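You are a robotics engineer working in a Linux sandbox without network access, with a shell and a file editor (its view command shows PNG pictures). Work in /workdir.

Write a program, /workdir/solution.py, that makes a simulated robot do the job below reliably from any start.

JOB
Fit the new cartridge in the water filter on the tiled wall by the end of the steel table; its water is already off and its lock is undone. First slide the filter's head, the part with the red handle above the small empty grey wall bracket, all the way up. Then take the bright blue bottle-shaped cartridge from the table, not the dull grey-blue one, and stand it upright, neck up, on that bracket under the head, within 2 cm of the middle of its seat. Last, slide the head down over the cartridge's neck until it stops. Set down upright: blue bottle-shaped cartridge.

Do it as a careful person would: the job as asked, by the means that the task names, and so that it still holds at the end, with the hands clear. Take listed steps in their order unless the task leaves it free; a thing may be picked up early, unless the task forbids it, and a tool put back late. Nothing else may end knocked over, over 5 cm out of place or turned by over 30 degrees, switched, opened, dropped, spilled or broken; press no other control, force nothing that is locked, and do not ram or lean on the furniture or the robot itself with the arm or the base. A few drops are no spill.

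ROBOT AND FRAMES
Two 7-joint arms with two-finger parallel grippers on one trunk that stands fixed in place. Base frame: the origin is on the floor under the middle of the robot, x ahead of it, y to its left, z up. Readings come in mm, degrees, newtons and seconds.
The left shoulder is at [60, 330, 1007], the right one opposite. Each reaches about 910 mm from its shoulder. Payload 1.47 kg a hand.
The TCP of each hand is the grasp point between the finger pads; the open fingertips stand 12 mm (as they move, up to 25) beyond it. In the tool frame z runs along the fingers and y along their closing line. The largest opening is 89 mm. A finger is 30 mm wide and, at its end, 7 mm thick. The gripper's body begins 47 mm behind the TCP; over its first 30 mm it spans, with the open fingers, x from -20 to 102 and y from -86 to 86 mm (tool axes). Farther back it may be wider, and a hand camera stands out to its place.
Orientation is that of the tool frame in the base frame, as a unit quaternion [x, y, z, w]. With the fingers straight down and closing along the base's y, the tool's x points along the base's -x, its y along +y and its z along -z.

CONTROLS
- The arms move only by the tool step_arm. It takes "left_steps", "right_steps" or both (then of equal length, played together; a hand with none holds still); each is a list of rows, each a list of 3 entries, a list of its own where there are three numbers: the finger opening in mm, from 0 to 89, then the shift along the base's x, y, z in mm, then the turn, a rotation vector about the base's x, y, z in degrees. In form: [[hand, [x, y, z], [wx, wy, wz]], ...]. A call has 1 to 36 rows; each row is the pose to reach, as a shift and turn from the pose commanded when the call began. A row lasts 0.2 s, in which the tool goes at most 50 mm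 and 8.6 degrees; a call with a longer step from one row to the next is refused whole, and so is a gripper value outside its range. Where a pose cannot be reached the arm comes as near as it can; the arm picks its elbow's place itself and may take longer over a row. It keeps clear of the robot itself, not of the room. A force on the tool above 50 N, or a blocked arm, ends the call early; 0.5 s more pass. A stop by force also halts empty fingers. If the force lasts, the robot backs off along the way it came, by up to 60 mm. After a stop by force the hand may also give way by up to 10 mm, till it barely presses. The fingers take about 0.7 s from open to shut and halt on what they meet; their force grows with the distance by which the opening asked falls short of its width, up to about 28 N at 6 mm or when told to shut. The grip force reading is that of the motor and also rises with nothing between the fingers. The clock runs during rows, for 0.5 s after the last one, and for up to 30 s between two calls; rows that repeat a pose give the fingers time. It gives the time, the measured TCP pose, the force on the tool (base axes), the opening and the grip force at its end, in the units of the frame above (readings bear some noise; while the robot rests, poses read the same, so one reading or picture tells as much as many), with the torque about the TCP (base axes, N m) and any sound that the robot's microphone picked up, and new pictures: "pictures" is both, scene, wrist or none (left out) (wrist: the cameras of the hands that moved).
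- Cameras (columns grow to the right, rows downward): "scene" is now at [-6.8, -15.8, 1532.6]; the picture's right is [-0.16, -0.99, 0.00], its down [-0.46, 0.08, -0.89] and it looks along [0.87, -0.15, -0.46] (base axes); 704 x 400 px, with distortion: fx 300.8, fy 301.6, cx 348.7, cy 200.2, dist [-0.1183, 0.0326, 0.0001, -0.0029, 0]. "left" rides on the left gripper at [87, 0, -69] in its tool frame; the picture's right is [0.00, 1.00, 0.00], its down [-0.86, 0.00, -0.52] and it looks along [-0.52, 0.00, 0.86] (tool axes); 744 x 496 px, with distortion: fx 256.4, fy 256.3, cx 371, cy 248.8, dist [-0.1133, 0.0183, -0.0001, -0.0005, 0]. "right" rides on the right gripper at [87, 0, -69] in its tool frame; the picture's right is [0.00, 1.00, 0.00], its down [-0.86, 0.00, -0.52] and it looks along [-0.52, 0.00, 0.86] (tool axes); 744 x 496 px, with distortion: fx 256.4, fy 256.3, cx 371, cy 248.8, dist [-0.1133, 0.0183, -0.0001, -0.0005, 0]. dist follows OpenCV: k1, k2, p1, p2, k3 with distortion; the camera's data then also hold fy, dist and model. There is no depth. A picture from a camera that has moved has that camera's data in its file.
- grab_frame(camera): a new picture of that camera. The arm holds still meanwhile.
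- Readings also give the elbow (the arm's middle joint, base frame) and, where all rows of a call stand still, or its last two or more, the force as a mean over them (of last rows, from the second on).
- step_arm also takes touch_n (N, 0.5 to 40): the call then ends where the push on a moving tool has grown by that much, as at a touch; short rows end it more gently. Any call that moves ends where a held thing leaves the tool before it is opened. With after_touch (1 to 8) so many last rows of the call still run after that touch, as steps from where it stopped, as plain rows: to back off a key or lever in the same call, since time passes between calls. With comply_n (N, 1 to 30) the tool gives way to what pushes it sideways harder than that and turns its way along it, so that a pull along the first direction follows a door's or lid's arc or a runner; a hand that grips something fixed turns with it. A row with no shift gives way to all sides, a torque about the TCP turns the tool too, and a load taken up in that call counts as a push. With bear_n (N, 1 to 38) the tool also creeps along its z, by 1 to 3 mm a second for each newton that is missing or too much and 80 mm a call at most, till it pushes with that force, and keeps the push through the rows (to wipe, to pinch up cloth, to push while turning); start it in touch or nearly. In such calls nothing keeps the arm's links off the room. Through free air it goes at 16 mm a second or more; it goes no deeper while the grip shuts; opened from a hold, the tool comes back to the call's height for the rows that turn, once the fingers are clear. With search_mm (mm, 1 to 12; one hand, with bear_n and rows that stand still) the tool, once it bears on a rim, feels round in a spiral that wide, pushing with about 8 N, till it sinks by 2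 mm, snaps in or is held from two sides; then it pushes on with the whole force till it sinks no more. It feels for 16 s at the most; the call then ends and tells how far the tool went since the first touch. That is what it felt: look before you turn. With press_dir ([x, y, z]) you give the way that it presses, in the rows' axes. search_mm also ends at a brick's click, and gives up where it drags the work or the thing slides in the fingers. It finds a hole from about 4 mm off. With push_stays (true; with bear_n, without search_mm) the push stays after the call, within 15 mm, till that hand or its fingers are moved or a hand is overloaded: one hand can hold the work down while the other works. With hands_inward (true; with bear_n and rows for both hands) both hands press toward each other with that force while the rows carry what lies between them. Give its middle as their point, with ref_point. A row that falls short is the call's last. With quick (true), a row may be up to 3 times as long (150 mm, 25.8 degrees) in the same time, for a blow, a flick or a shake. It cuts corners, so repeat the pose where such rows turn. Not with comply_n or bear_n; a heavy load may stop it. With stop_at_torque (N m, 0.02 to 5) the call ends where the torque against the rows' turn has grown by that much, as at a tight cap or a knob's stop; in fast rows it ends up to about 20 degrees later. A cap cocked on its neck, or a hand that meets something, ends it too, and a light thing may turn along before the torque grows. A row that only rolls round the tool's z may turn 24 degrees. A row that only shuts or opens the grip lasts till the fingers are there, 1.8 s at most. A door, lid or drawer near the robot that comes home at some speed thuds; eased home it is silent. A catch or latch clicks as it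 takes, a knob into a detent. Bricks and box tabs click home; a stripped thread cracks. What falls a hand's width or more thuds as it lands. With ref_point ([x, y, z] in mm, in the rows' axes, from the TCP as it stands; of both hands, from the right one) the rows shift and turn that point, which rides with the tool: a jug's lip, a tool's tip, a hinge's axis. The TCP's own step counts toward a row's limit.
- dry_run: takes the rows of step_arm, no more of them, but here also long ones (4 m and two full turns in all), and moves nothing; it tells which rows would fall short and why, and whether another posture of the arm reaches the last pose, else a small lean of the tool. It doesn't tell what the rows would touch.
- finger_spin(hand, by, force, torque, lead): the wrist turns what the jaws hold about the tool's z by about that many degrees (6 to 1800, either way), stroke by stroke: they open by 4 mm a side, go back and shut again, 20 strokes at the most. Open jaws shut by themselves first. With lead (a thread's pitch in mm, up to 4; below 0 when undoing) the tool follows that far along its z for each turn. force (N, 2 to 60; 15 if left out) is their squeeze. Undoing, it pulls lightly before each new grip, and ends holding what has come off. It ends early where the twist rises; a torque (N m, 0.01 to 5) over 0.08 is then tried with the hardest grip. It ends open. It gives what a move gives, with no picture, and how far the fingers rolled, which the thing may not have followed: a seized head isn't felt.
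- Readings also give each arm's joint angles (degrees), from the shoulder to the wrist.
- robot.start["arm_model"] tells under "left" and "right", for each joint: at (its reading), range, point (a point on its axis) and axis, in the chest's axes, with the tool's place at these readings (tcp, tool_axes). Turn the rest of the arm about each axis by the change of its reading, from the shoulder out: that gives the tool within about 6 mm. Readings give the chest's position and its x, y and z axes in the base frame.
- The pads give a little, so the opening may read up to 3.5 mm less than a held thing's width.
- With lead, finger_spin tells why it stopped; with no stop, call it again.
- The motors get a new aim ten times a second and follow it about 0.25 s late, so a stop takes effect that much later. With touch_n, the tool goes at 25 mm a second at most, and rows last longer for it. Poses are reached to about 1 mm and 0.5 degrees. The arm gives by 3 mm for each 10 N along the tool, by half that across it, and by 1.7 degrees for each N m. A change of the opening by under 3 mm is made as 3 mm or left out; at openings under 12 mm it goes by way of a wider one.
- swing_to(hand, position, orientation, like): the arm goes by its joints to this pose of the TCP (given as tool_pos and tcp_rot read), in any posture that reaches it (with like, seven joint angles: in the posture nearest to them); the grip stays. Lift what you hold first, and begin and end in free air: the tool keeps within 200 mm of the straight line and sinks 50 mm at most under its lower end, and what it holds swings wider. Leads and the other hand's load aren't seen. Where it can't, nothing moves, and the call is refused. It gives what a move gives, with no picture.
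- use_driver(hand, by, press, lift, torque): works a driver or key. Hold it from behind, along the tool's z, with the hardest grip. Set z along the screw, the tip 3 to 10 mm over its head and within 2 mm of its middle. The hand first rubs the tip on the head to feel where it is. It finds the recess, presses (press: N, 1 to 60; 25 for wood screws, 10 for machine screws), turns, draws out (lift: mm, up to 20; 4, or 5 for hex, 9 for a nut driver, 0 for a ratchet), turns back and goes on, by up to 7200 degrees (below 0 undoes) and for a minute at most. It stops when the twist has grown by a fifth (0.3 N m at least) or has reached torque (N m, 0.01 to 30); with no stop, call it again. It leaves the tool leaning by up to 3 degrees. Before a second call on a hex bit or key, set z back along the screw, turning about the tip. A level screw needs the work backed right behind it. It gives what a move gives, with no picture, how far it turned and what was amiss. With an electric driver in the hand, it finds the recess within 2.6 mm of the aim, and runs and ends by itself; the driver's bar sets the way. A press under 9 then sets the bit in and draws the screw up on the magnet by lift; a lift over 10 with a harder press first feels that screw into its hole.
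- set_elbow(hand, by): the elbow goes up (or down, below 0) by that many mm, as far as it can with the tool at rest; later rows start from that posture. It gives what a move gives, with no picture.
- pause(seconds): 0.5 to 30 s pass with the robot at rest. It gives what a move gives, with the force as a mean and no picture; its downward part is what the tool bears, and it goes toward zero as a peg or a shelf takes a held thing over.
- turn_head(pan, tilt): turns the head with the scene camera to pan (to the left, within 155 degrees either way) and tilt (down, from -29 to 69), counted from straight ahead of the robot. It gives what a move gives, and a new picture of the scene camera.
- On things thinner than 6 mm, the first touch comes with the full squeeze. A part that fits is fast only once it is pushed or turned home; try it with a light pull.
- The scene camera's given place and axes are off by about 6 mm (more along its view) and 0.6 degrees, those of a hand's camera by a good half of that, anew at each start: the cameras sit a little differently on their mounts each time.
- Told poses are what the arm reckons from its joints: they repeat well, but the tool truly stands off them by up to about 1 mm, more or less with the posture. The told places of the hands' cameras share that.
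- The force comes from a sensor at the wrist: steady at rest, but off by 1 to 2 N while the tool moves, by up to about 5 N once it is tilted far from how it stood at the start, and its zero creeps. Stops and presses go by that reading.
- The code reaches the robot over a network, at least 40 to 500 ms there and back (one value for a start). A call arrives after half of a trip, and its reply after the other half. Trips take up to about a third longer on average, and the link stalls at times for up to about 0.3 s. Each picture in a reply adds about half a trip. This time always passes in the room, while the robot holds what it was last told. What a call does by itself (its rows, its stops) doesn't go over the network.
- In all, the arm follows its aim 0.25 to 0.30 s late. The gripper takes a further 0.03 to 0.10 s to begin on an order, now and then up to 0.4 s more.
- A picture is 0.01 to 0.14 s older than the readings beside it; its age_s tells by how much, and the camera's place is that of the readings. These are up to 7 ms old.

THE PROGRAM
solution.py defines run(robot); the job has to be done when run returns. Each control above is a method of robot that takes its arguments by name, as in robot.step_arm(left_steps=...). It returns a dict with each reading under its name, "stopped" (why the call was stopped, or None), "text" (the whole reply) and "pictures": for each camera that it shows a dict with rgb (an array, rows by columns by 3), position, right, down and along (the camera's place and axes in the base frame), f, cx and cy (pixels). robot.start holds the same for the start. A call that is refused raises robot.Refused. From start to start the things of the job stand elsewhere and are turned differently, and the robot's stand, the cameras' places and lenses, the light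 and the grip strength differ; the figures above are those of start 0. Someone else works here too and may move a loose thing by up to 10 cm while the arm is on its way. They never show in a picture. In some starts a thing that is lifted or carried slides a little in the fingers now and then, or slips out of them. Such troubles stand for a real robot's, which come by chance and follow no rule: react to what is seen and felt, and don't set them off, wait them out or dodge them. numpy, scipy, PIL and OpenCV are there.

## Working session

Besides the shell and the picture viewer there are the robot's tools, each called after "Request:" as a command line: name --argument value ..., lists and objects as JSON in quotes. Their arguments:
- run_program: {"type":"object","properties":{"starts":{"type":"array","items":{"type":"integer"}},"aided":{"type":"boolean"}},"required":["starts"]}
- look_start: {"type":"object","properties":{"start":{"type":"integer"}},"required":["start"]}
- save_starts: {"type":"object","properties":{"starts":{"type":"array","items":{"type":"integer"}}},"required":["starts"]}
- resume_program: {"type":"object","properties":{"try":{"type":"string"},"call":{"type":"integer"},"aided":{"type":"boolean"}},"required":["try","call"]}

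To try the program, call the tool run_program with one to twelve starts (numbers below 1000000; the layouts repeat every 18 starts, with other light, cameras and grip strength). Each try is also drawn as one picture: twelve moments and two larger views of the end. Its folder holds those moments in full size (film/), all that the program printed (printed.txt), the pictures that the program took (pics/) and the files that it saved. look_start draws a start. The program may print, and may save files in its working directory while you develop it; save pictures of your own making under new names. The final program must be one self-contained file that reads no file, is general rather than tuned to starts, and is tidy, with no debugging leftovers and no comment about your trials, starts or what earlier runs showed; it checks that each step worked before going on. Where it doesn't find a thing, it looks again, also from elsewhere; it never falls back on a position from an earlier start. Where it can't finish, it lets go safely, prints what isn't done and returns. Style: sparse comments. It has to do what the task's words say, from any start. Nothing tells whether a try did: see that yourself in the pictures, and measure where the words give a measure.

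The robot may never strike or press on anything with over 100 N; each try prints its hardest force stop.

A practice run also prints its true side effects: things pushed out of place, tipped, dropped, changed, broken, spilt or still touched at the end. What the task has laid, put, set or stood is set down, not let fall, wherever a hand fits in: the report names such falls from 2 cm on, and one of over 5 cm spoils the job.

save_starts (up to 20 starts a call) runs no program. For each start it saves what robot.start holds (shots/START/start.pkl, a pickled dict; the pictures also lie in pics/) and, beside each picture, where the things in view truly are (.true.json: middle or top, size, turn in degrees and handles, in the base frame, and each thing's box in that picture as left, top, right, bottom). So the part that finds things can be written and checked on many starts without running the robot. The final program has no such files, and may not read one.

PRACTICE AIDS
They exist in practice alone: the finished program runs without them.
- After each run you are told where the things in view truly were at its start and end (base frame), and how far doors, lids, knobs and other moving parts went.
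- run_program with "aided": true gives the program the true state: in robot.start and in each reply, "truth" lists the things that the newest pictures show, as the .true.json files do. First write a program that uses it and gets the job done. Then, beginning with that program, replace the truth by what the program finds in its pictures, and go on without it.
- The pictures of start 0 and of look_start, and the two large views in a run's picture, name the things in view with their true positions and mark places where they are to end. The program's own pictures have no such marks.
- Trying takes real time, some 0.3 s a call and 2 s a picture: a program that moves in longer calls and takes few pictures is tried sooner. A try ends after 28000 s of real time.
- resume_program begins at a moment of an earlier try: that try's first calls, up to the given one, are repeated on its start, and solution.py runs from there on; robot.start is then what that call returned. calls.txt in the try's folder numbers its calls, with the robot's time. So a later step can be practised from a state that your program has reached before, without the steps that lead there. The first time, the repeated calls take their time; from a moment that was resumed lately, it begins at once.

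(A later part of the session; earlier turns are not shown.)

Request:
run_program --starts '[1008,1009,1010,1011,1012,1013,1014,1015,1016]'

```text
start 1008: the program ran to its end; ended at 164 s after 74 calls; force stops 0; side effects: none; picture: runs/014_start1008/film.png
truly, at the start (base frame, mm): filter head middle [768.0, 100.0, 1205.0], slid to -0.0 (shut 0.0, open 60.0); new filter cartridge middle [562.0, -292.0, 995.0], turned -84.0 degrees; water filter seat top [782.0, 100.0, 950.0], turned -90.0 degrees; empty drink can middle [350.0, -500.0, 937.0], turned -90.0 degrees; spent filter cartridge middle [580.0, -430.0, 995.0], turned 0.0 degrees; water filter flush button middle [725.0, 100.0, 1325.0], slid to -0.0 (shut 0.0, open 4.0)
truly, at the end (base frame, mm): filter head middle [768.0, 100.0, 1205.0], slid to -0.0 (shut 0.0, open 60.0); new filter cartridge middle [780.0, 99.0, 1065.0], turned 1.0 degrees; water filter flush button middle [725.0, 100.0, 1325.0], slid to -0.0 (shut 0.0, open 4.0); filter head lock middle [777.0, 18.0, 1219.0], turned to 90.0 degrees (shut 0.0, open 90.0); measuring jug middle [700.0, 324.0, 1025.0], turned -90.0 degrees; water filter valve middle [783.0, 7.0, 1570.0], turned to -0.0 degrees (shut 0.0, open 90.0)
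truly, parts that move: filter head slides from 0 (shut) to 60 (open) mm: -0 at the start, -0 to 60 on the way, -0 at the end; water filter flush button slides from 0 (shut) to 4 (open) mm: -0 at the start, -0 to -0 on the way, -0 at the end; water filter valve turns from 0 (shut) to 90 (open) degrees: -0 at the start, -0 to -0 on the way, -0 at the end; filter head lock turns from 0 (shut) to 90 (open) degrees: 90 at the start, 90 to 90 on the way, 90 at the end
Done: the cartridge stands on the bracket and the head is down.

start 1009: the program ran to its end; ended at 187 s after 75 calls; force stops 0; side effects: none; picture: runs/014_start1009/film.png
truly, at the start (base frame, mm): filter head middle [614.0, 543.0, 1205.0], slid to -0.0 (shut 0.0, open 60.0); new filter cartridge middle [713.0, -48.0, 995.0], turned 146.0 degrees; water filter seat top [624.0, 553.0, 950.0], turned -45.0 degrees; measuring jug middle [407.0, 653.0, 1025.0], turned -45.0 degrees; water filter flush button middle [583.0, 513.0, 1325.0], slid to -0.0 (shut 0.0, open 4.0)
truly, at the end (base frame, mm): filter head middle [614.0, 543.0, 1205.0], slid to -0.0 (shut 0.0, open 60.0); new filter cartridge middle [618.0, 546.0, 1065.0], turned -161.0 degrees; water filter seat top [624.0, 553.0, 950.0], turned -45.0 degrees; water filter flush button middle [583.0, 513.0, 1325.0], slid to -0.0 (shut 0.0, open 4.0); filter head lock middle [678.0, 491.0, 1219.0], turned to 90.0 degrees (shut 0.0, open 90.0); measuring jug middle [407.0, 653.0, 1025.0], turned -45.0 degrees
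truly, parts that move: filter head slides from 0 (shut) to 60 (open) mm: -0 at the start, -0 to 60 on the way, -0 at the end; water filter flush button slides from 0 (shut) to 4 (open) mm: -0 at the start, -0 to -0 on the way, -0 at the end; filter head lock turns from 0 (shut) to 90 (open) degrees: 90 at the start, 90 to 90 on the way, 90 at the end; water filter valve turns from 0 (shut) to 90 (open) degrees: -0 at the start, -0 to -0 on the way, -0 at the end
Done: the cartridge stands on the bracket and the head is down.

start 1010: the program ran to its end; ended at 155 s after 68 calls; force stops 0; side effects: none; picture: runs/014_start1010/film.png
truly, at the start (base frame, mm): filter head middle [614.0, 614.0, 1205.0], slid to -0.0 (shut 0.0, open 60.0); new filter cartridge middle [633.0, 105.0, 995.0], turned -127.0 degrees; water filter seat top [624.0, 624.0, 950.0], turned -45.0 degrees; water filter flush button middle [583.0, 583.0, 1325.0], slid to -0.0 (shut 0.0, open 4.0); measuring jug middle [407.0, 724.0, 1025.0], turned -45.0 degrees
truly, at the end (base frame, mm): filter head middle [614.0, 614.0, 1205.0], slid to -0.0 (shut 0.0, open 60.0); new filter cartridge middle [623.0, 622.0, 1065.0], turned -61.0 degrees; water filter seat top [624.0, 624.0, 950.0], turned -45.0 degrees; water filter flush button middle [583.0, 583.0, 1325.0], slid to -0.0 (shut 0.0, open 4.0); filter head lock middle [678.0, 562.0, 1219.0], turned to 90.0 degrees (shut 0.0, open 90.0); measuring jug middle [407.0, 724.0, 1025.0], turned -45.0 degrees
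truly, parts that move: filter head slides from 0 (shut) to 60 (open) mm: -0 at the start, -0 to 60 on the way, -0 at the end; water filter flush button slides from 0 (shut) to 4 (open) mm: -0 at the start, -0 to -0 on the way, -0 at the end; filter head lock turns from 0 (shut) to 90 (open) degrees: 90 at the start, 90 to 90 on the way, 90 at the end
Done: the cartridge stands on the bracket and the head is down.

start 1011: the program ran to its end; ended at 372 s after 161 calls; force stops 0; side effects: none; picture: runs/014_start1011/film.png
truly, at the start (base frame, mm): filter head middle [868.0, 50.0, 1205.0], slid to -0.0 (shut 0.0, open 60.0); new filter cartridge middle [531.0, -405.0, 917.0], turned 43.0 degrees; water filter seat top [882.0, 50.0, 950.0], turned -90.0 degrees
truly, at the end (base frame, mm): filter head middle [868.0, 50.0, 1205.0], slid to -0.0 (shut 0.0, open 60.0); new filter cartridge middle [878.0, 53.0, 1065.0], turned 169.0 degrees; water filter seat top [882.0, 50.0, 950.0], turned -90.0 degrees; water filter flush button middle [825.0, 50.0, 1325.0], slid to -0.0 (shut 0.0, open 4.0); filter head lock middle [877.0, -32.0, 1219.0], turned to 90.0 degrees (shut 0.0, open 90.0); measuring jug middle [800.0, 274.0, 1025.0], turned -90.0 degrees
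truly, parts that move: filter head slides from 0 (shut) to 60 (open) mm: -0 at the start, -0 to 60 on the way, -0 at the end; water filter flush button slides from 0 (shut) to 4 (open) mm: -0 at the start, -0 to -0 on the way, -0 at the end; filter head lock turns from 0 (shut) to 90 (open) degrees: 90 at the start, 90 to 90 on the way, 90 at the end; water filter valve turns from 0 (shut) to 90 (open) degrees: -0 at the start, -0 to -0 on the way, -0 at the end
Trying again: the cartridge slid in the fingers.
Trying again: the cartridge slid in the fingers.
Done: the cartridge stands on the bracket and the head is down.

start 1012: the program ran to its end; ended at 197 s after 74 calls; force stops 0; side effects: none; picture: runs/014_start1012/film.png
truly, at the start (base frame, mm): filter head middle [579.0, 649.0, 1205.0], slid to -0.0 (shut 0.0, open 60.0); new filter cartridge middle [587.0, 59.0, 995.0], turned -148.0 degrees; water filter seat top [588.0, 659.0, 950.0], turned -45.0 degrees; water filter flush button middle [548.0, 619.0, 1325.0], slid to -0.0 (shut 0.0, open 4.0); measuring jug middle [372.0, 759.0, 1025.0], turned -45.0 degrees
truly, at the end (base frame, mm): filter head middle [579.0, 649.0, 1205.0], slid to -0.0 (shut 0.0, open 60.0); new filter cartridge middle [587.0, 656.0, 1065.0], turned -136.0 degrees; water filter seat top [588.0, 659.0, 950.0], turned -45.0 degrees; water filter flush button middle [548.0, 619.0, 1325.0], slid to -0.0 (shut 0.0, open 4.0); filter head lock middle [643.0, 598.0, 1219.0], turned to 90.0 degrees (shut 0.0, open 90.0); measuring jug middle [372.0, 759.0, 1025.0], turned -45.0 degrees
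truly, parts that move: filter head slides from 0 (shut) to 60 (open) mm: -0 at the start, -0 to 60 on the way, -0 at the end; water filter flush button slides from 0 (shut) to 4 (open) mm: -0 at the start, -0 to -0 on the way, -0 at the end; filter head lock turns from 0 (shut) to 90 (open) degrees: 90 at the start, 90 to 90 on the way, 90 at the end
Done: the cartridge stands on the bracket and the head is down.

start 1013: the program ran to its end; ended at 199 s after 81 calls; force stops 0; side effects: none; picture: runs/014_start1013/film.png
truly, at the start (base frame, mm): new filter cartridge middle [635.0, -48.0, 995.0], turned -148.0 degrees; water filter seat top [694.0, 624.0, 950.0], turned -45.0 degrees
truly, at the end (base frame, mm): filter head middle [685.0, 614.0, 1205.0], slid to -0.0 (shut 0.0, open 60.0); new filter cartridge middle [694.0, 620.0, 1065.0], turned -22.0 degrees; water filter seat top [694.0, 624.0, 950.0], turned -45.0 degrees; water filter flush button middle [654.0, 583.0, 1325.0], slid to -0.0 (shut 0.0, open 4.0); filter head lock middle [749.0, 562.0, 1219.0], turned to 90.0 degrees (shut 0.0, open 90.0); measuring jug middle [478.0, 724.0, 1025.0], turned -45.0 degrees
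truly, parts that move: filter head slides from 0 (shut) to 60 (open) mm: -0 at the start, -0 to 60 on the way, -0 at the end; water filter flush button slides from 0 (shut) to 4 (open) mm: -0 at the start, -0 to -0 on the way, -0 at the end; water filter valve turns from 0 (shut) to 90 (open) degrees: -0 at the start, -0 to -0 on the way, -0 at the end; filter head lock turns from 0 (shut) to 90 (open) degrees: 90 at the start, 90 to 90 on the way, 90 at the end
Done: the cartridge stands on the bracket and the head is down.

start 1014: the program ran to its end; ended at 170 s after 78 calls; force stops 0; side effects: none; picture: runs/014_start1014/film.png
truly, at the start (base frame, mm): filter head middle [818.0, 50.0, 1205.0], slid to -0.0 (shut 0.0, open 60.0); new filter cartridge middle [595.0, -385.0, 995.0], turned 77.0 degrees; water filter seat top [832.0, 50.0, 950.0], turned -90.0 degrees
truly, at the end (base frame, mm): filter head middle [818.0, 50.0, 1205.0], slid to -0.0 (shut 0.0, open 60.0); new filter cartridge middle [830.0, 51.0, 1065.0], turned 133.0 degrees; water filter seat top [832.0, 50.0, 950.0], turned -90.0 degrees; water filter flush button middle [775.0, 50.0, 1325.0], slid to -0.0 (shut 0.0, open 4.0); filter head lock middle [827.0, -32.0, 1219.0], turned to 90.0 degrees (shut 0.0, open 90.0); measuring jug middle [750.0, 274.0, 1025.0], turned -90.0 degrees; water filter valve middle [833.0, -43.0, 1570.0], turned to -0.0 degrees (shut 0.0, open 90.0)
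truly, parts that move: filter head slides from 0 (shut) to 60 (open) mm: -0 at the start, -0 to 60 on the way, -0 at the end; water filter flush button slides from 0 (shut) to 4 (open) mm: -0 at the start, -0 to -0 on the way, -0 at the end; filter head lock turns from 0 (shut) to 90 (open) degrees: 90 at the start, 90 to 90 on the way, 90 at the end; water filter valve turns from 0 (shut) to 90 (open) degrees: -0 at the start, -0 to -0 on the way, -0 at the end
Done: the cartridge stands on the bracket and the head is down.

start 1015: the program ran to its end; ended at 195 s after 79 calls; force stops 0; side effects: none; picture: runs/014_start1015/film.png
truly, at the start (base frame, mm): filter head middle [718.0, 50.0, 1205.0], slid to -0.0 (shut 0.0, open 60.0); new filter cartridge middle [472.0, -379.0, 995.0], turned -1.0 degrees; water filter seat top [732.0, 50.0, 950.0], turned -90.0 degrees; water filter flush button middle [675.0, 50.0, 1325.0], slid to -0.0 (shut 0.0, open 4.0)
truly, at the end (base frame, mm): filter head middle [718.0, 50.0, 1205.0], slid to -0.0 (shut 0.0, open 60.0); new filter cartridge middle [732.0, 52.0, 1065.0], turned 76.0 degrees; water filter seat top [732.0, 50.0, 950.0], turned -90.0 degrees; water filter flush button middle [675.0, 50.0, 1325.0], slid to -0.0 (shut 0.0, open 4.0); filter head lock middle [727.0, -32.0, 1219.0], turned to 90.0 degrees (shut 0.0, open 90.0); measuring jug middle [650.0, 274.0, 1025.0], turned -90.0 degrees; water filter valve middle [733.0, -43.0, 1570.0], turned to -0.0 degrees (shut 0.0, open 90.0)
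truly, parts that move: filter head slides from 0 (shut) to 60 (open) mm: -0 at the start, -0 to 60 on the way, -0 at the end; water filter flush button slides from 0 (shut) to 4 (open) mm: -0 at the start, -0 to -0 on the way, -0 at the end; filter head lock turns from 0 (shut) to 90 (open) degrees: 90 at the start, 90 to 90 on the way, 90 at the end; water filter valve turns from 0 (shut) to 90 (open) degrees: -0 at the start, -0 to -0 on the way, -0 at the end
Done: the cartridge stands on the bracket and the head is down.

start 1016: the program ran to its end; ended at 168 s after 70 calls; force stops 0; side effects: none; picture: runs/014_start1016/film.png
truly, at the start (base frame, mm): filter head middle [768.0, 100.0, 1205.0], slid to -0.0 (shut 0.0, open 60.0); new filter cartridge middle [465.0, -325.0, 995.0], turned 82.0 degrees; water filter seat top [782.0, 100.0, 950.0], turned -90.0 degrees; measuring jug middle [700.0, 324.0, 1025.0], turned -90.0 degrees
truly, at the end (base frame, mm): filter head middle [768.0, 100.0, 1205.0], slid to -0.0 (shut 0.0, open 60.0); new filter cartridge middle [774.0, 100.0, 1065.0], turned 160.0 degrees; water filter seat top [782.0, 100.0, 950.0], turned -90.0 degrees; water filter flush button middle [725.0, 100.0, 1325.0], slid to -0.0 (shut 0.0, open 4.0); filter head lock middle [777.0, 18.0, 1219.0], turned to 90.0 degrees (shut 0.0, open 90.0); measuring jug middle [700.0, 324.0, 1025.0], turned -90.0 degrees; water filter valve middle [783.0, 7.0, 1570.0], turned to -0.0 degrees (shut 0.0, open 90.0)
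truly, parts that move: filter head slides from 0 (shut) to 60 (open) mm: -0 at the start, -0 to 60 on the way, -0 at the end; water filter flush button slides from 0 (shut) to 4 (open) mm: -0 at the start, -0 to -0 on the way, -0 at the end; filter head lock turns from 0 (shut) to 90 (open) degrees: 90 at the start, 90 to 90 on the way, 90 at the end; water filter valve turns from 0 (shut) to 90 (open) degrees: -0 at the start, -0 to -0 on the way, -0 at the end
Done: the cartridge stands on the bracket and the head is down.
```

Request:
run_program --starts '[1017,1018,1019,1020,1021,1022,1023,1024,1025]'

```text
start 1017: the program ran to its end; ended at 168 s after 70 calls; force stops 0; side effects: none; picture: runs/015_start1017/film.png
truly, at the start (base frame, mm): filter head middle [868.0, 0.0, 1205.0], slid to -0.0 (shut 0.0, open 60.0); new filter cartridge middle [457.0, -489.0, 995.0], turned -1.0 degrees; water filter seat top [882.0, 0.0, 950.0], turned -90.0 degrees
truly, at the end (base frame, mm): filter head middle [868.0, 0.0, 1205.0], slid to -0.0 (shut 0.0, open 60.0); new filter cartridge middle [878.0, 2.0, 1065.0], turned 100.0 degrees; water filter seat top [882.0, 0.0, 950.0], turned -90.0 degrees; water filter flush button middle [825.0, 0.0, 1325.0], slid to -0.0 (shut 0.0, open 4.0); filter head lock middle [877.0, -82.0, 1219.0], turned to 90.0 degrees (shut 0.0, open 90.0); measuring jug middle [800.0, 224.0, 1025.0], turned -90.0 degrees; water filter valve middle [883.0, -93.0, 1570.0], turned to -0.0 degrees (shut 0.0, open 90.0)
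truly, parts that move: filter head slides from 0 (shut) to 60 (open) mm: -0 at the start, -0 to 60 on the way, -0 at the end; water filter flush button slides from 0 (shut) to 4 (open) mm: -0 at the start, -0 to -0 on the way, -0 at the end; filter head lock turns from 0 (shut) to 90 (open) degrees: 90 at the start, 90 to 90 on the way, 90 at the end; water filter valve turns from 0 (shut) to 90 (open) degrees: -0 at the start, -0 to -0 on the way, -0 at the end
Done: the cartridge stands on the bracket and the head is down.

start 1018: the program ran to its end; ended at 232 s after 85 calls; force stops 0; side effects: none; picture: runs/015_start1018/film.png
truly, at the start (base frame, mm): filter head middle [868.0, 0.0, 1205.0], slid to -0.0 (shut 0.0, open 60.0); new filter cartridge middle [438.0, -349.0, 995.0], turned -89.0 degrees; water filter seat top [882.0, 0.0, 950.0], turned -90.0 degrees
truly, at the end (base frame, mm): filter head middle [868.0, 0.0, 1205.0], slid to -0.0 (shut 0.0, open 60.0); new filter cartridge middle [880.0, 0.0, 1065.0], turned 9.0 degrees; water filter seat top [882.0, 0.0, 950.0], turned -90.0 degrees; water filter flush button middle [825.0, 0.0, 1325.0], slid to -0.0 (shut 0.0, open 4.0); filter head lock middle [877.0, -82.0, 1219.0], turned to 90.0 degrees (shut 0.0, open 90.0); measuring jug middle [800.0, 224.0, 1025.0], turned -90.0 degrees; water filter valve middle [883.0, -93.0, 1570.0], turned to -0.0 degrees (shut 0.0, open 90.0)
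truly, parts that move: filter head slides from 0 (shut) to 60 (open) mm: -0 at the start, -0 to 60 on the way, -0 at the end; water filter flush button slides from 0 (shut) to 4 (open) mm: -0 at the start, -0 to -0 on the way, -0 at the end; filter head lock turns from 0 (shut) to 90 (open) degrees: 90 at the start, 90 to 90 on the way, 90 at the end; water filter valve turns from 0 (shut) to 90 (open) degrees: -0 at the start, -0 to -0 on the way, -0 at the end
Done: the cartridge stands on the bracket and the head is down.

start 1019: the program ran to its end; ended at 157 s after 70 calls; force stops 0; side effects: none; picture: runs/015_start1019/film.png
truly, at the start (base frame, mm): filter head middle [649.0, 579.0, 1205.0], slid to -0.0 (shut 0.0, open 60.0); new filter cartridge middle [635.0, 21.0, 995.0], turned -128.0 degrees; water filter seat top [659.0, 588.0, 950.0], turned -45.0 degrees
truly, at the end (base frame, mm): filter head middle [649.0, 579.0, 1205.0], slid to -0.0 (shut 0.0, open 60.0); new filter cartridge middle [656.0, 587.0, 1065.0], turned -112.0 degrees; water filter seat top [659.0, 588.0, 950.0], turned -45.0 degrees; water filter flush button middle [619.0, 548.0, 1325.0], slid to -0.0 (shut 0.0, open 4.0); filter head lock middle [714.0, 527.0, 1219.0], turned to 90.0 degrees (shut 0.0, open 90.0); measuring jug middle [443.0, 689.0, 1025.0], turned -45.0 degrees
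truly, parts that move: filter head slides from 0 (shut) to 60 (open) mm: -0 at the start, -0 to 60 on the way, -0 at the end; water filter flush button slides from 0 (shut) to 4 (open) mm: -0 at the start, -0 to -0 on the way, -0 at the end; filter head lock turns from 0 (shut) to 90 (open) degrees: 90 at the start, 90 to 90 on the way, 90 at the end
Done: the cartridge stands on the bracket and the head is down.

start 1020: the program ran to its end; ended at 154 s after 70 calls; force stops 0; side effects: none; picture: runs/015_start1020/film.png
truly, at the start (base frame, mm): filter head middle [818.0, 50.0, 1205.0], slid to -0.0 (shut 0.0, open 60.0); new filter cartridge middle [505.0, -273.0, 995.0], turned 6.0 degrees; water filter seat top [832.0, 50.0, 950.0], turned -90.0 degrees
truly, at the end (base frame, mm): filter head middle [818.0, 50.0, 1205.0], slid to -0.0 (shut 0.0, open 60.0); new filter cartridge middle [829.0, 49.0, 1065.0], turned 69.0 degrees; water filter seat top [832.0, 50.0, 950.0], turned -90.0 degrees; water filter flush button middle [775.0, 50.0, 1325.0], slid to -0.0 (shut 0.0, open 4.0); filter head lock middle [827.0, -32.0, 1219.0], turned to 90.0 degrees (shut 0.0, open 90.0); measuring jug middle [750.0, 274.0, 1025.0], turned -90.0 degrees; water filter valve middle [833.0, -43.0, 1570.0], turned to -0.0 degrees (shut 0.0, open 90.0)
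truly, parts that move: filter head slides from 0 (shut) to 60 (open) mm: -0 at the start, -0 to 60 on the way, -0 at the end; water filter flush button slides from 0 (shut) to 4 (open) mm: -0 at the start, -0 to -0 on the way, -0 at the end; filter head lock turns from 0 (shut) to 90 (open) degrees: 90 at the start, 90 to 90 on the way, 90 at the end; water filter valve turns from 0 (shut) to 90 (open) degrees: -0 at the start, -0 to -0 on the way, -0 at the end
Done: the cartridge stands on the bracket and the head is down.

start 1021: the program ran to its end; ended at 229 s after 108 calls; force stops 0; side effects: none; picture: runs/015_start1021/film.png
truly, at the start (base frame, mm): filter head middle [649.0, 579.0, 1205.0], slid to -0.0 (shut 0.0, open 60.0); new filter cartridge middle [658.0, 68.0, 995.0], turned 133.0 degrees; water filter seat top [659.0, 588.0, 950.0], turned -45.0 degrees
truly, at the end (base frame, mm): filter head middle [649.0, 579.0, 1205.0], slid to -0.0 (shut 0.0, open 60.0); new filter cartridge middle [657.0, 585.0, 1065.0], turned -98.0 degrees; water filter seat top [659.0, 588.0, 950.0], turned -45.0 degrees; water filter flush button middle [619.0, 548.0, 1325.0], slid to -0.0 (shut 0.0, open 4.0); filter head lock middle [714.0, 527.0, 1219.0], turned to 90.0 degrees (shut 0.0, open 90.0); measuring jug middle [443.0, 689.0, 1025.0], turned -45.0 degrees
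truly, parts that move: filter head slides from 0 (shut) to 60 (open) mm: -0 at the start, -0 to 60 on the way, -0 at the end; water filter flush button slides from 0 (shut) to 4 (open) mm: -0 at the start, -0 to -0 on the way, -0 at the end; water filter valve turns from 0 (shut) to 90 (open) degrees: -0 at the start, -0 to -0 on the way, -0 at the end; filter head lock turns from 0 (shut) to 90 (open) degrees: 90 at the start, 90 to 90 on the way, 90 at the end
Trying again: the cartridge slid in the fingers.
Done: the cartridge stands on the bracket and the head is down.

start 1022: the program ran to its end; ended at 168 s after 71 calls; force stops 0; side effects: none; picture: runs/015_start1022/film.png
truly, at the start (base frame, mm): filter head middle [649.0, 649.0, 1205.0], slid to -0.0 (shut 0.0, open 60.0); new filter cartridge middle [687.0, 27.0, 995.0], turned -140.0 degrees; water filter seat top [659.0, 659.0, 950.0], turned -45.0 degrees
truly, at the end (base frame, mm): filter head middle [649.0, 649.0, 1205.0], slid to -0.0 (shut 0.0, open 60.0); new filter cartridge middle [657.0, 658.0, 1065.0], turned -90.0 degrees; water filter seat top [659.0, 659.0, 950.0], turned -45.0 degrees; water filter flush button middle [619.0, 619.0, 1325.0], slid to -0.0 (shut 0.0, open 4.0); filter head lock middle [714.0, 598.0, 1219.0], turned to 90.0 degrees (shut 0.0, open 90.0); measuring jug middle [443.0, 759.0, 1025.0], turned -45.0 degrees
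truly, parts that move: filter head slides from 0 (shut) to 60 (open) mm: -0 at the start, -0 to 60 on the way, -0 at the end; water filter flush button slides from 0 (shut) to 4 (open) mm: -0 at the start, -0 to -0 on the way, -0 at the end; filter head lock turns from 0 (shut) to 90 (open) degrees: 90 at the start, 90 to 90 on the way, 90 at the end
Done: the cartridge stands on the bracket and the head is down.

start 1023: the program ran to its end; ended at 165 s after 72 calls; force stops 0; side effects: none; picture: runs/015_start1023/film.png
truly, at the start (base frame, mm): filter head middle [818.0, 0.0, 1205.0], slid to -0.0 (shut 0.0, open 60.0); new filter cartridge middle [541.0, -379.0, 995.0], turned -172.0 degrees; water filter seat top [832.0, 0.0, 950.0], turned -90.0 degrees
truly, at the end (base frame, mm): filter head middle [818.0, 0.0, 1205.0], slid to -0.0 (shut 0.0, open 60.0); new filter cartridge middle [827.0, 0.0, 1065.0], turned -96.0 degrees; water filter seat top [832.0, 0.0, 950.0], turned -90.0 degrees; water filter flush button middle [775.0, 0.0, 1325.0], slid to -0.0 (shut 0.0, open 4.0); filter head lock middle [827.0, -82.0, 1219.0], turned to 90.0 degrees (shut 0.0, open 90.0); measuring jug middle [750.0, 224.0, 1025.0], turned -90.0 degrees; water filter valve middle [833.0, -93.0, 1570.0], turned to -0.0 degrees (shut 0.0, open 90.0)
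truly, parts that move: filter head slides from 0 (shut) to 60 (open) mm: -0 at the start, -0 to 60 on the way, -0 at the end; water filter flush button slides from 0 (shut) to 4 (open) mm: -0 at the start, -0 to -0 on the way, -0 at the end; filter head lock turns from 0 (shut) to 90 (open) degrees: 90 at the start, 90 to 90 on the way, 90 at the end; water filter valve turns from 0 (shut) to 90 (open) degrees: -0 at the start, -0 to -0 on the way, -0 at the end
Done: the cartridge stands on the bracket and the head is down.

start 1024: the program ran to its end; ended at 164 s after 75 calls; force stops 0; side effects: none; picture: runs/015_start1024/film.png
truly, at the start (base frame, mm): filter head middle [649.0, 649.0, 1205.0], slid to -0.0 (shut 0.0, open 60.0); new filter cartridge middle [771.0, 71.0, 995.0], turned -131.0 degrees; water filter seat top [659.0, 659.0, 950.0], turned -45.0 degrees
truly, at the end (base frame, mm): filter head middle [649.0, 649.0, 1205.0], slid to -0.0 (shut 0.0, open 60.0); new filter cartridge middle [658.0, 653.0, 1065.0], turned -6.0 degrees; water filter seat top [659.0, 659.0, 950.0], turned -45.0 degrees; water filter flush button middle [619.0, 619.0, 1325.0], slid to -0.0 (shut 0.0, open 4.0); filter head lock middle [714.0, 598.0, 1219.0], turned to 90.0 degrees (shut 0.0, open 90.0); measuring jug middle [443.0, 759.0, 1025.0], turned -45.0 degrees
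truly, parts that move: filter head slides from 0 (shut) to 60 (open) mm: -0 at the start, -0 to 60 on the way, -0 at the end; water filter flush button slides from 0 (shut) to 4 (open) mm: -0 at the start, -0 to -0 on the way, -0 at the end; filter head lock turns from 0 (shut) to 90 (open) degrees: 90 at the start, 90 to 90 on the way, 90 at the end; water filter valve turns from 0 (shut) to 90 (open) degrees: -0 at the start, -0 to -0 on the way, -0 at the end
Done: the cartridge stands on the bracket and the head is down.

start 1025: the program ran to its end; ended at 242 s after 118 calls; force stops 0; side effects: none; picture: runs/015_start1025/film.png
truly, at the start (base frame, mm): filter head middle [868.0, 50.0, 1205.0], slid to -0.0 (shut 0.0, open 60.0); new filter cartridge middle [757.0, -301.0, 995.0], turned -93.0 degrees; water filter seat top [882.0, 50.0, 950.0], turned -90.0 degrees
truly, at the end (base frame, mm): filter head middle [868.0, 50.0, 1205.0], slid to -0.0 (shut 0.0, open 60.0); new filter cartridge middle [876.0, 55.0, 1065.0], turned 6.0 degrees; water filter seat top [882.0, 50.0, 950.0], turned -90.0 degrees; water filter flush button middle [825.0, 50.0, 1325.0], slid to -0.0 (shut 0.0, open 4.0); filter head lock middle [877.0, -32.0, 1219.0], turned to 90.0 degrees (shut 0.0, open 90.0); measuring jug middle [800.0, 274.0, 1025.0], turned -90.0 degrees
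truly, parts that move: filter head slides from 0 (shut) to 60 (open) mm: -0 at the start, -0 to 60 on the way, -0 at the end; water filter flush button slides from 0 (shut) to 4 (open) mm: -0 at the start, -0 to -0 on the way, -0 at the end; filter head lock turns from 0 (shut) to 90 (open) degrees: 90 at the start, 90 to 90 on the way, 90 at the end; water filter valve turns from 0 (shut) to 90 (open) degrees: -0 at the start, -0 to -0 on the way, -0 at the end
Done: the cartridge stands on the bracket and the head is down.
```

View /workdir/runs/015_start1025/film.png

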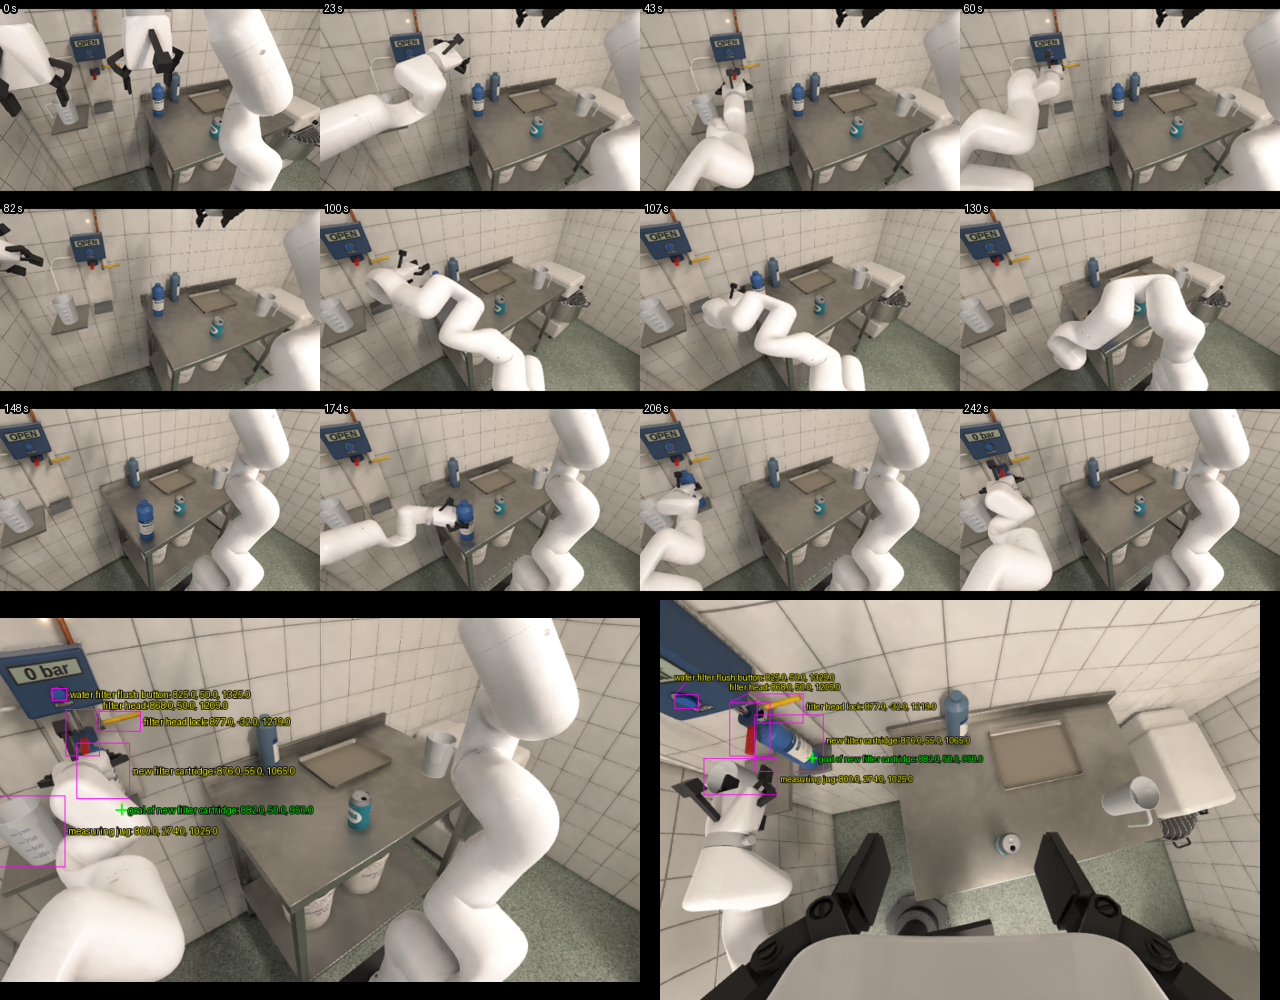

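```bash
cd /workdir; cmp solution.py dev/v_final1.py && echo "same as the file tried"; grep -nE 'open\(|truth|pickle|imwrite|log\.txt|^import|^from|print\(' solution.py; grep -nE '#' solution.py | cut -c1-130; cat runs/01[45]_*/printed.txt | sort | uniq -c; sed -n '/^def run/,$p' solution.py
```

```text
same as the file tried
2:from collections import namedtuple
3:from functools import partial
5:import cv2
6:import numpy as np
7:from scipy.optimize import least_squares
8:from scipy.spatial.transform import Rotation
1370:                print(f"Trying again: {mishap}.")
1400:        print("Done: the cartridge stands on the bracket and the head is down.")
1402:        print(f"Stopped: {trouble}. Not done: {'; '.join(left)}.")
1407:            print(f"The hands stay where they are: {trouble}.")
14:# The filter's frame has its origin on the floor under the seat, x into the wall and y to the left.
22:    ((52, 900), (-3000, 3000), (0, 3000)),      # wall and back plate
23:    ((-3000, 900), (492, 900), (0, 3000)),      # side wall
24:    ((-560, 60), (-1300, -270), (0, 880)),      # table
25:    ((40, 60), (-1300, -270), (880, 936)),      # its upstand
26:    ((-260, 20), (-960, -570), (880, 905)),     # tray
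27:    ((-560, 60), (-1300, -880), (880, 1060)),   # things at the table's far end
28:    ((-57, 60), (-61, 61), (925, 950)),         # bracket
29:    ((-186, 60), (100, 300), (925, 950)),       # shelf
30:    ((-140, -25), (166, 335), (950, 1103)),     # jug
31:    ((-95, 60), (80, 215), (1270, 1300)),       # spout
33:    ((-62, 60), (-84, 84), (1280, 1450)),       # housing and flush button
34:    ((-20, 60), (-150, -30), (1450, 3000)),     # pipe and valve
35:    ((-44, 10), (-58, -42), (1214, 1280)),      # lock
36:    ((-9, 9), (-152, -42), (1211, 1229)),       # lock lever
38:# Where the arms don't go, in the base frame, as long as the room is unknown.
42:# Outlines of round things, as (distance along the axis, radius).
139:# ---------------------------------------------------------------- seeing
221:            # Gloss and shade pale the blue but keep its hue, which the dull cartridge doesn't share.
492:# ---------------------------------------------------------------- arm model and planning
500:# Joint that carries it, weight and centre of each link of the right arm.
503:# Balls (x, y, z, radius) that cover the right arm, by the joint that carries them; the left is its mirror image.
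782:# ---------------------------------------------------------------- strokes
786:GRIPS = ((130, 0, 0), (130, 12, 10), (145, 12, 50), (150, 22, 80))     # height on the cartridge, pitch, cost
879:# ---------------------------------------------------------------- moving
961:# ---------------------------------------------------------------- the job
1062:    # The filter and its head.
1148:    # The cartridge.
     18 Done: the cartridge stands on the bracket and the head is down.
      3 Trying again: the cartridge slid in the fingers.
def run(robot):
    job = Job(robot)
    left = ["slide the head up", "stand the cartridge on the bracket", "slide the head down"]
    try:
        job.locate_filter()
        job.slide_head(TRAVEL, job.measure_filter())
        left.pop(0)
        job.fit_cartridge()
        left.pop(0)
        hand = job.slide_head(0.0)
        left = ["make sure that the cartridge stands under the lowered head"]
        if job.off_seat(job.see_on_seat(hand)) > 20:
            raise Trouble("the cartridge stands off the middle of its seat")
        print("Done: the cartridge stands on the bracket and the head is down.")
    except (Trouble, robot.Refused) as trouble:
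        print(f"Stopped: {trouble}. Not done: {'; '.join(left)}.")
        try:
            if job.frame is not None:
                job.let_go()
        except (Trouble, robot.Refused) as trouble:
            print(f"The hands stay where they are: {trouble}.")
```

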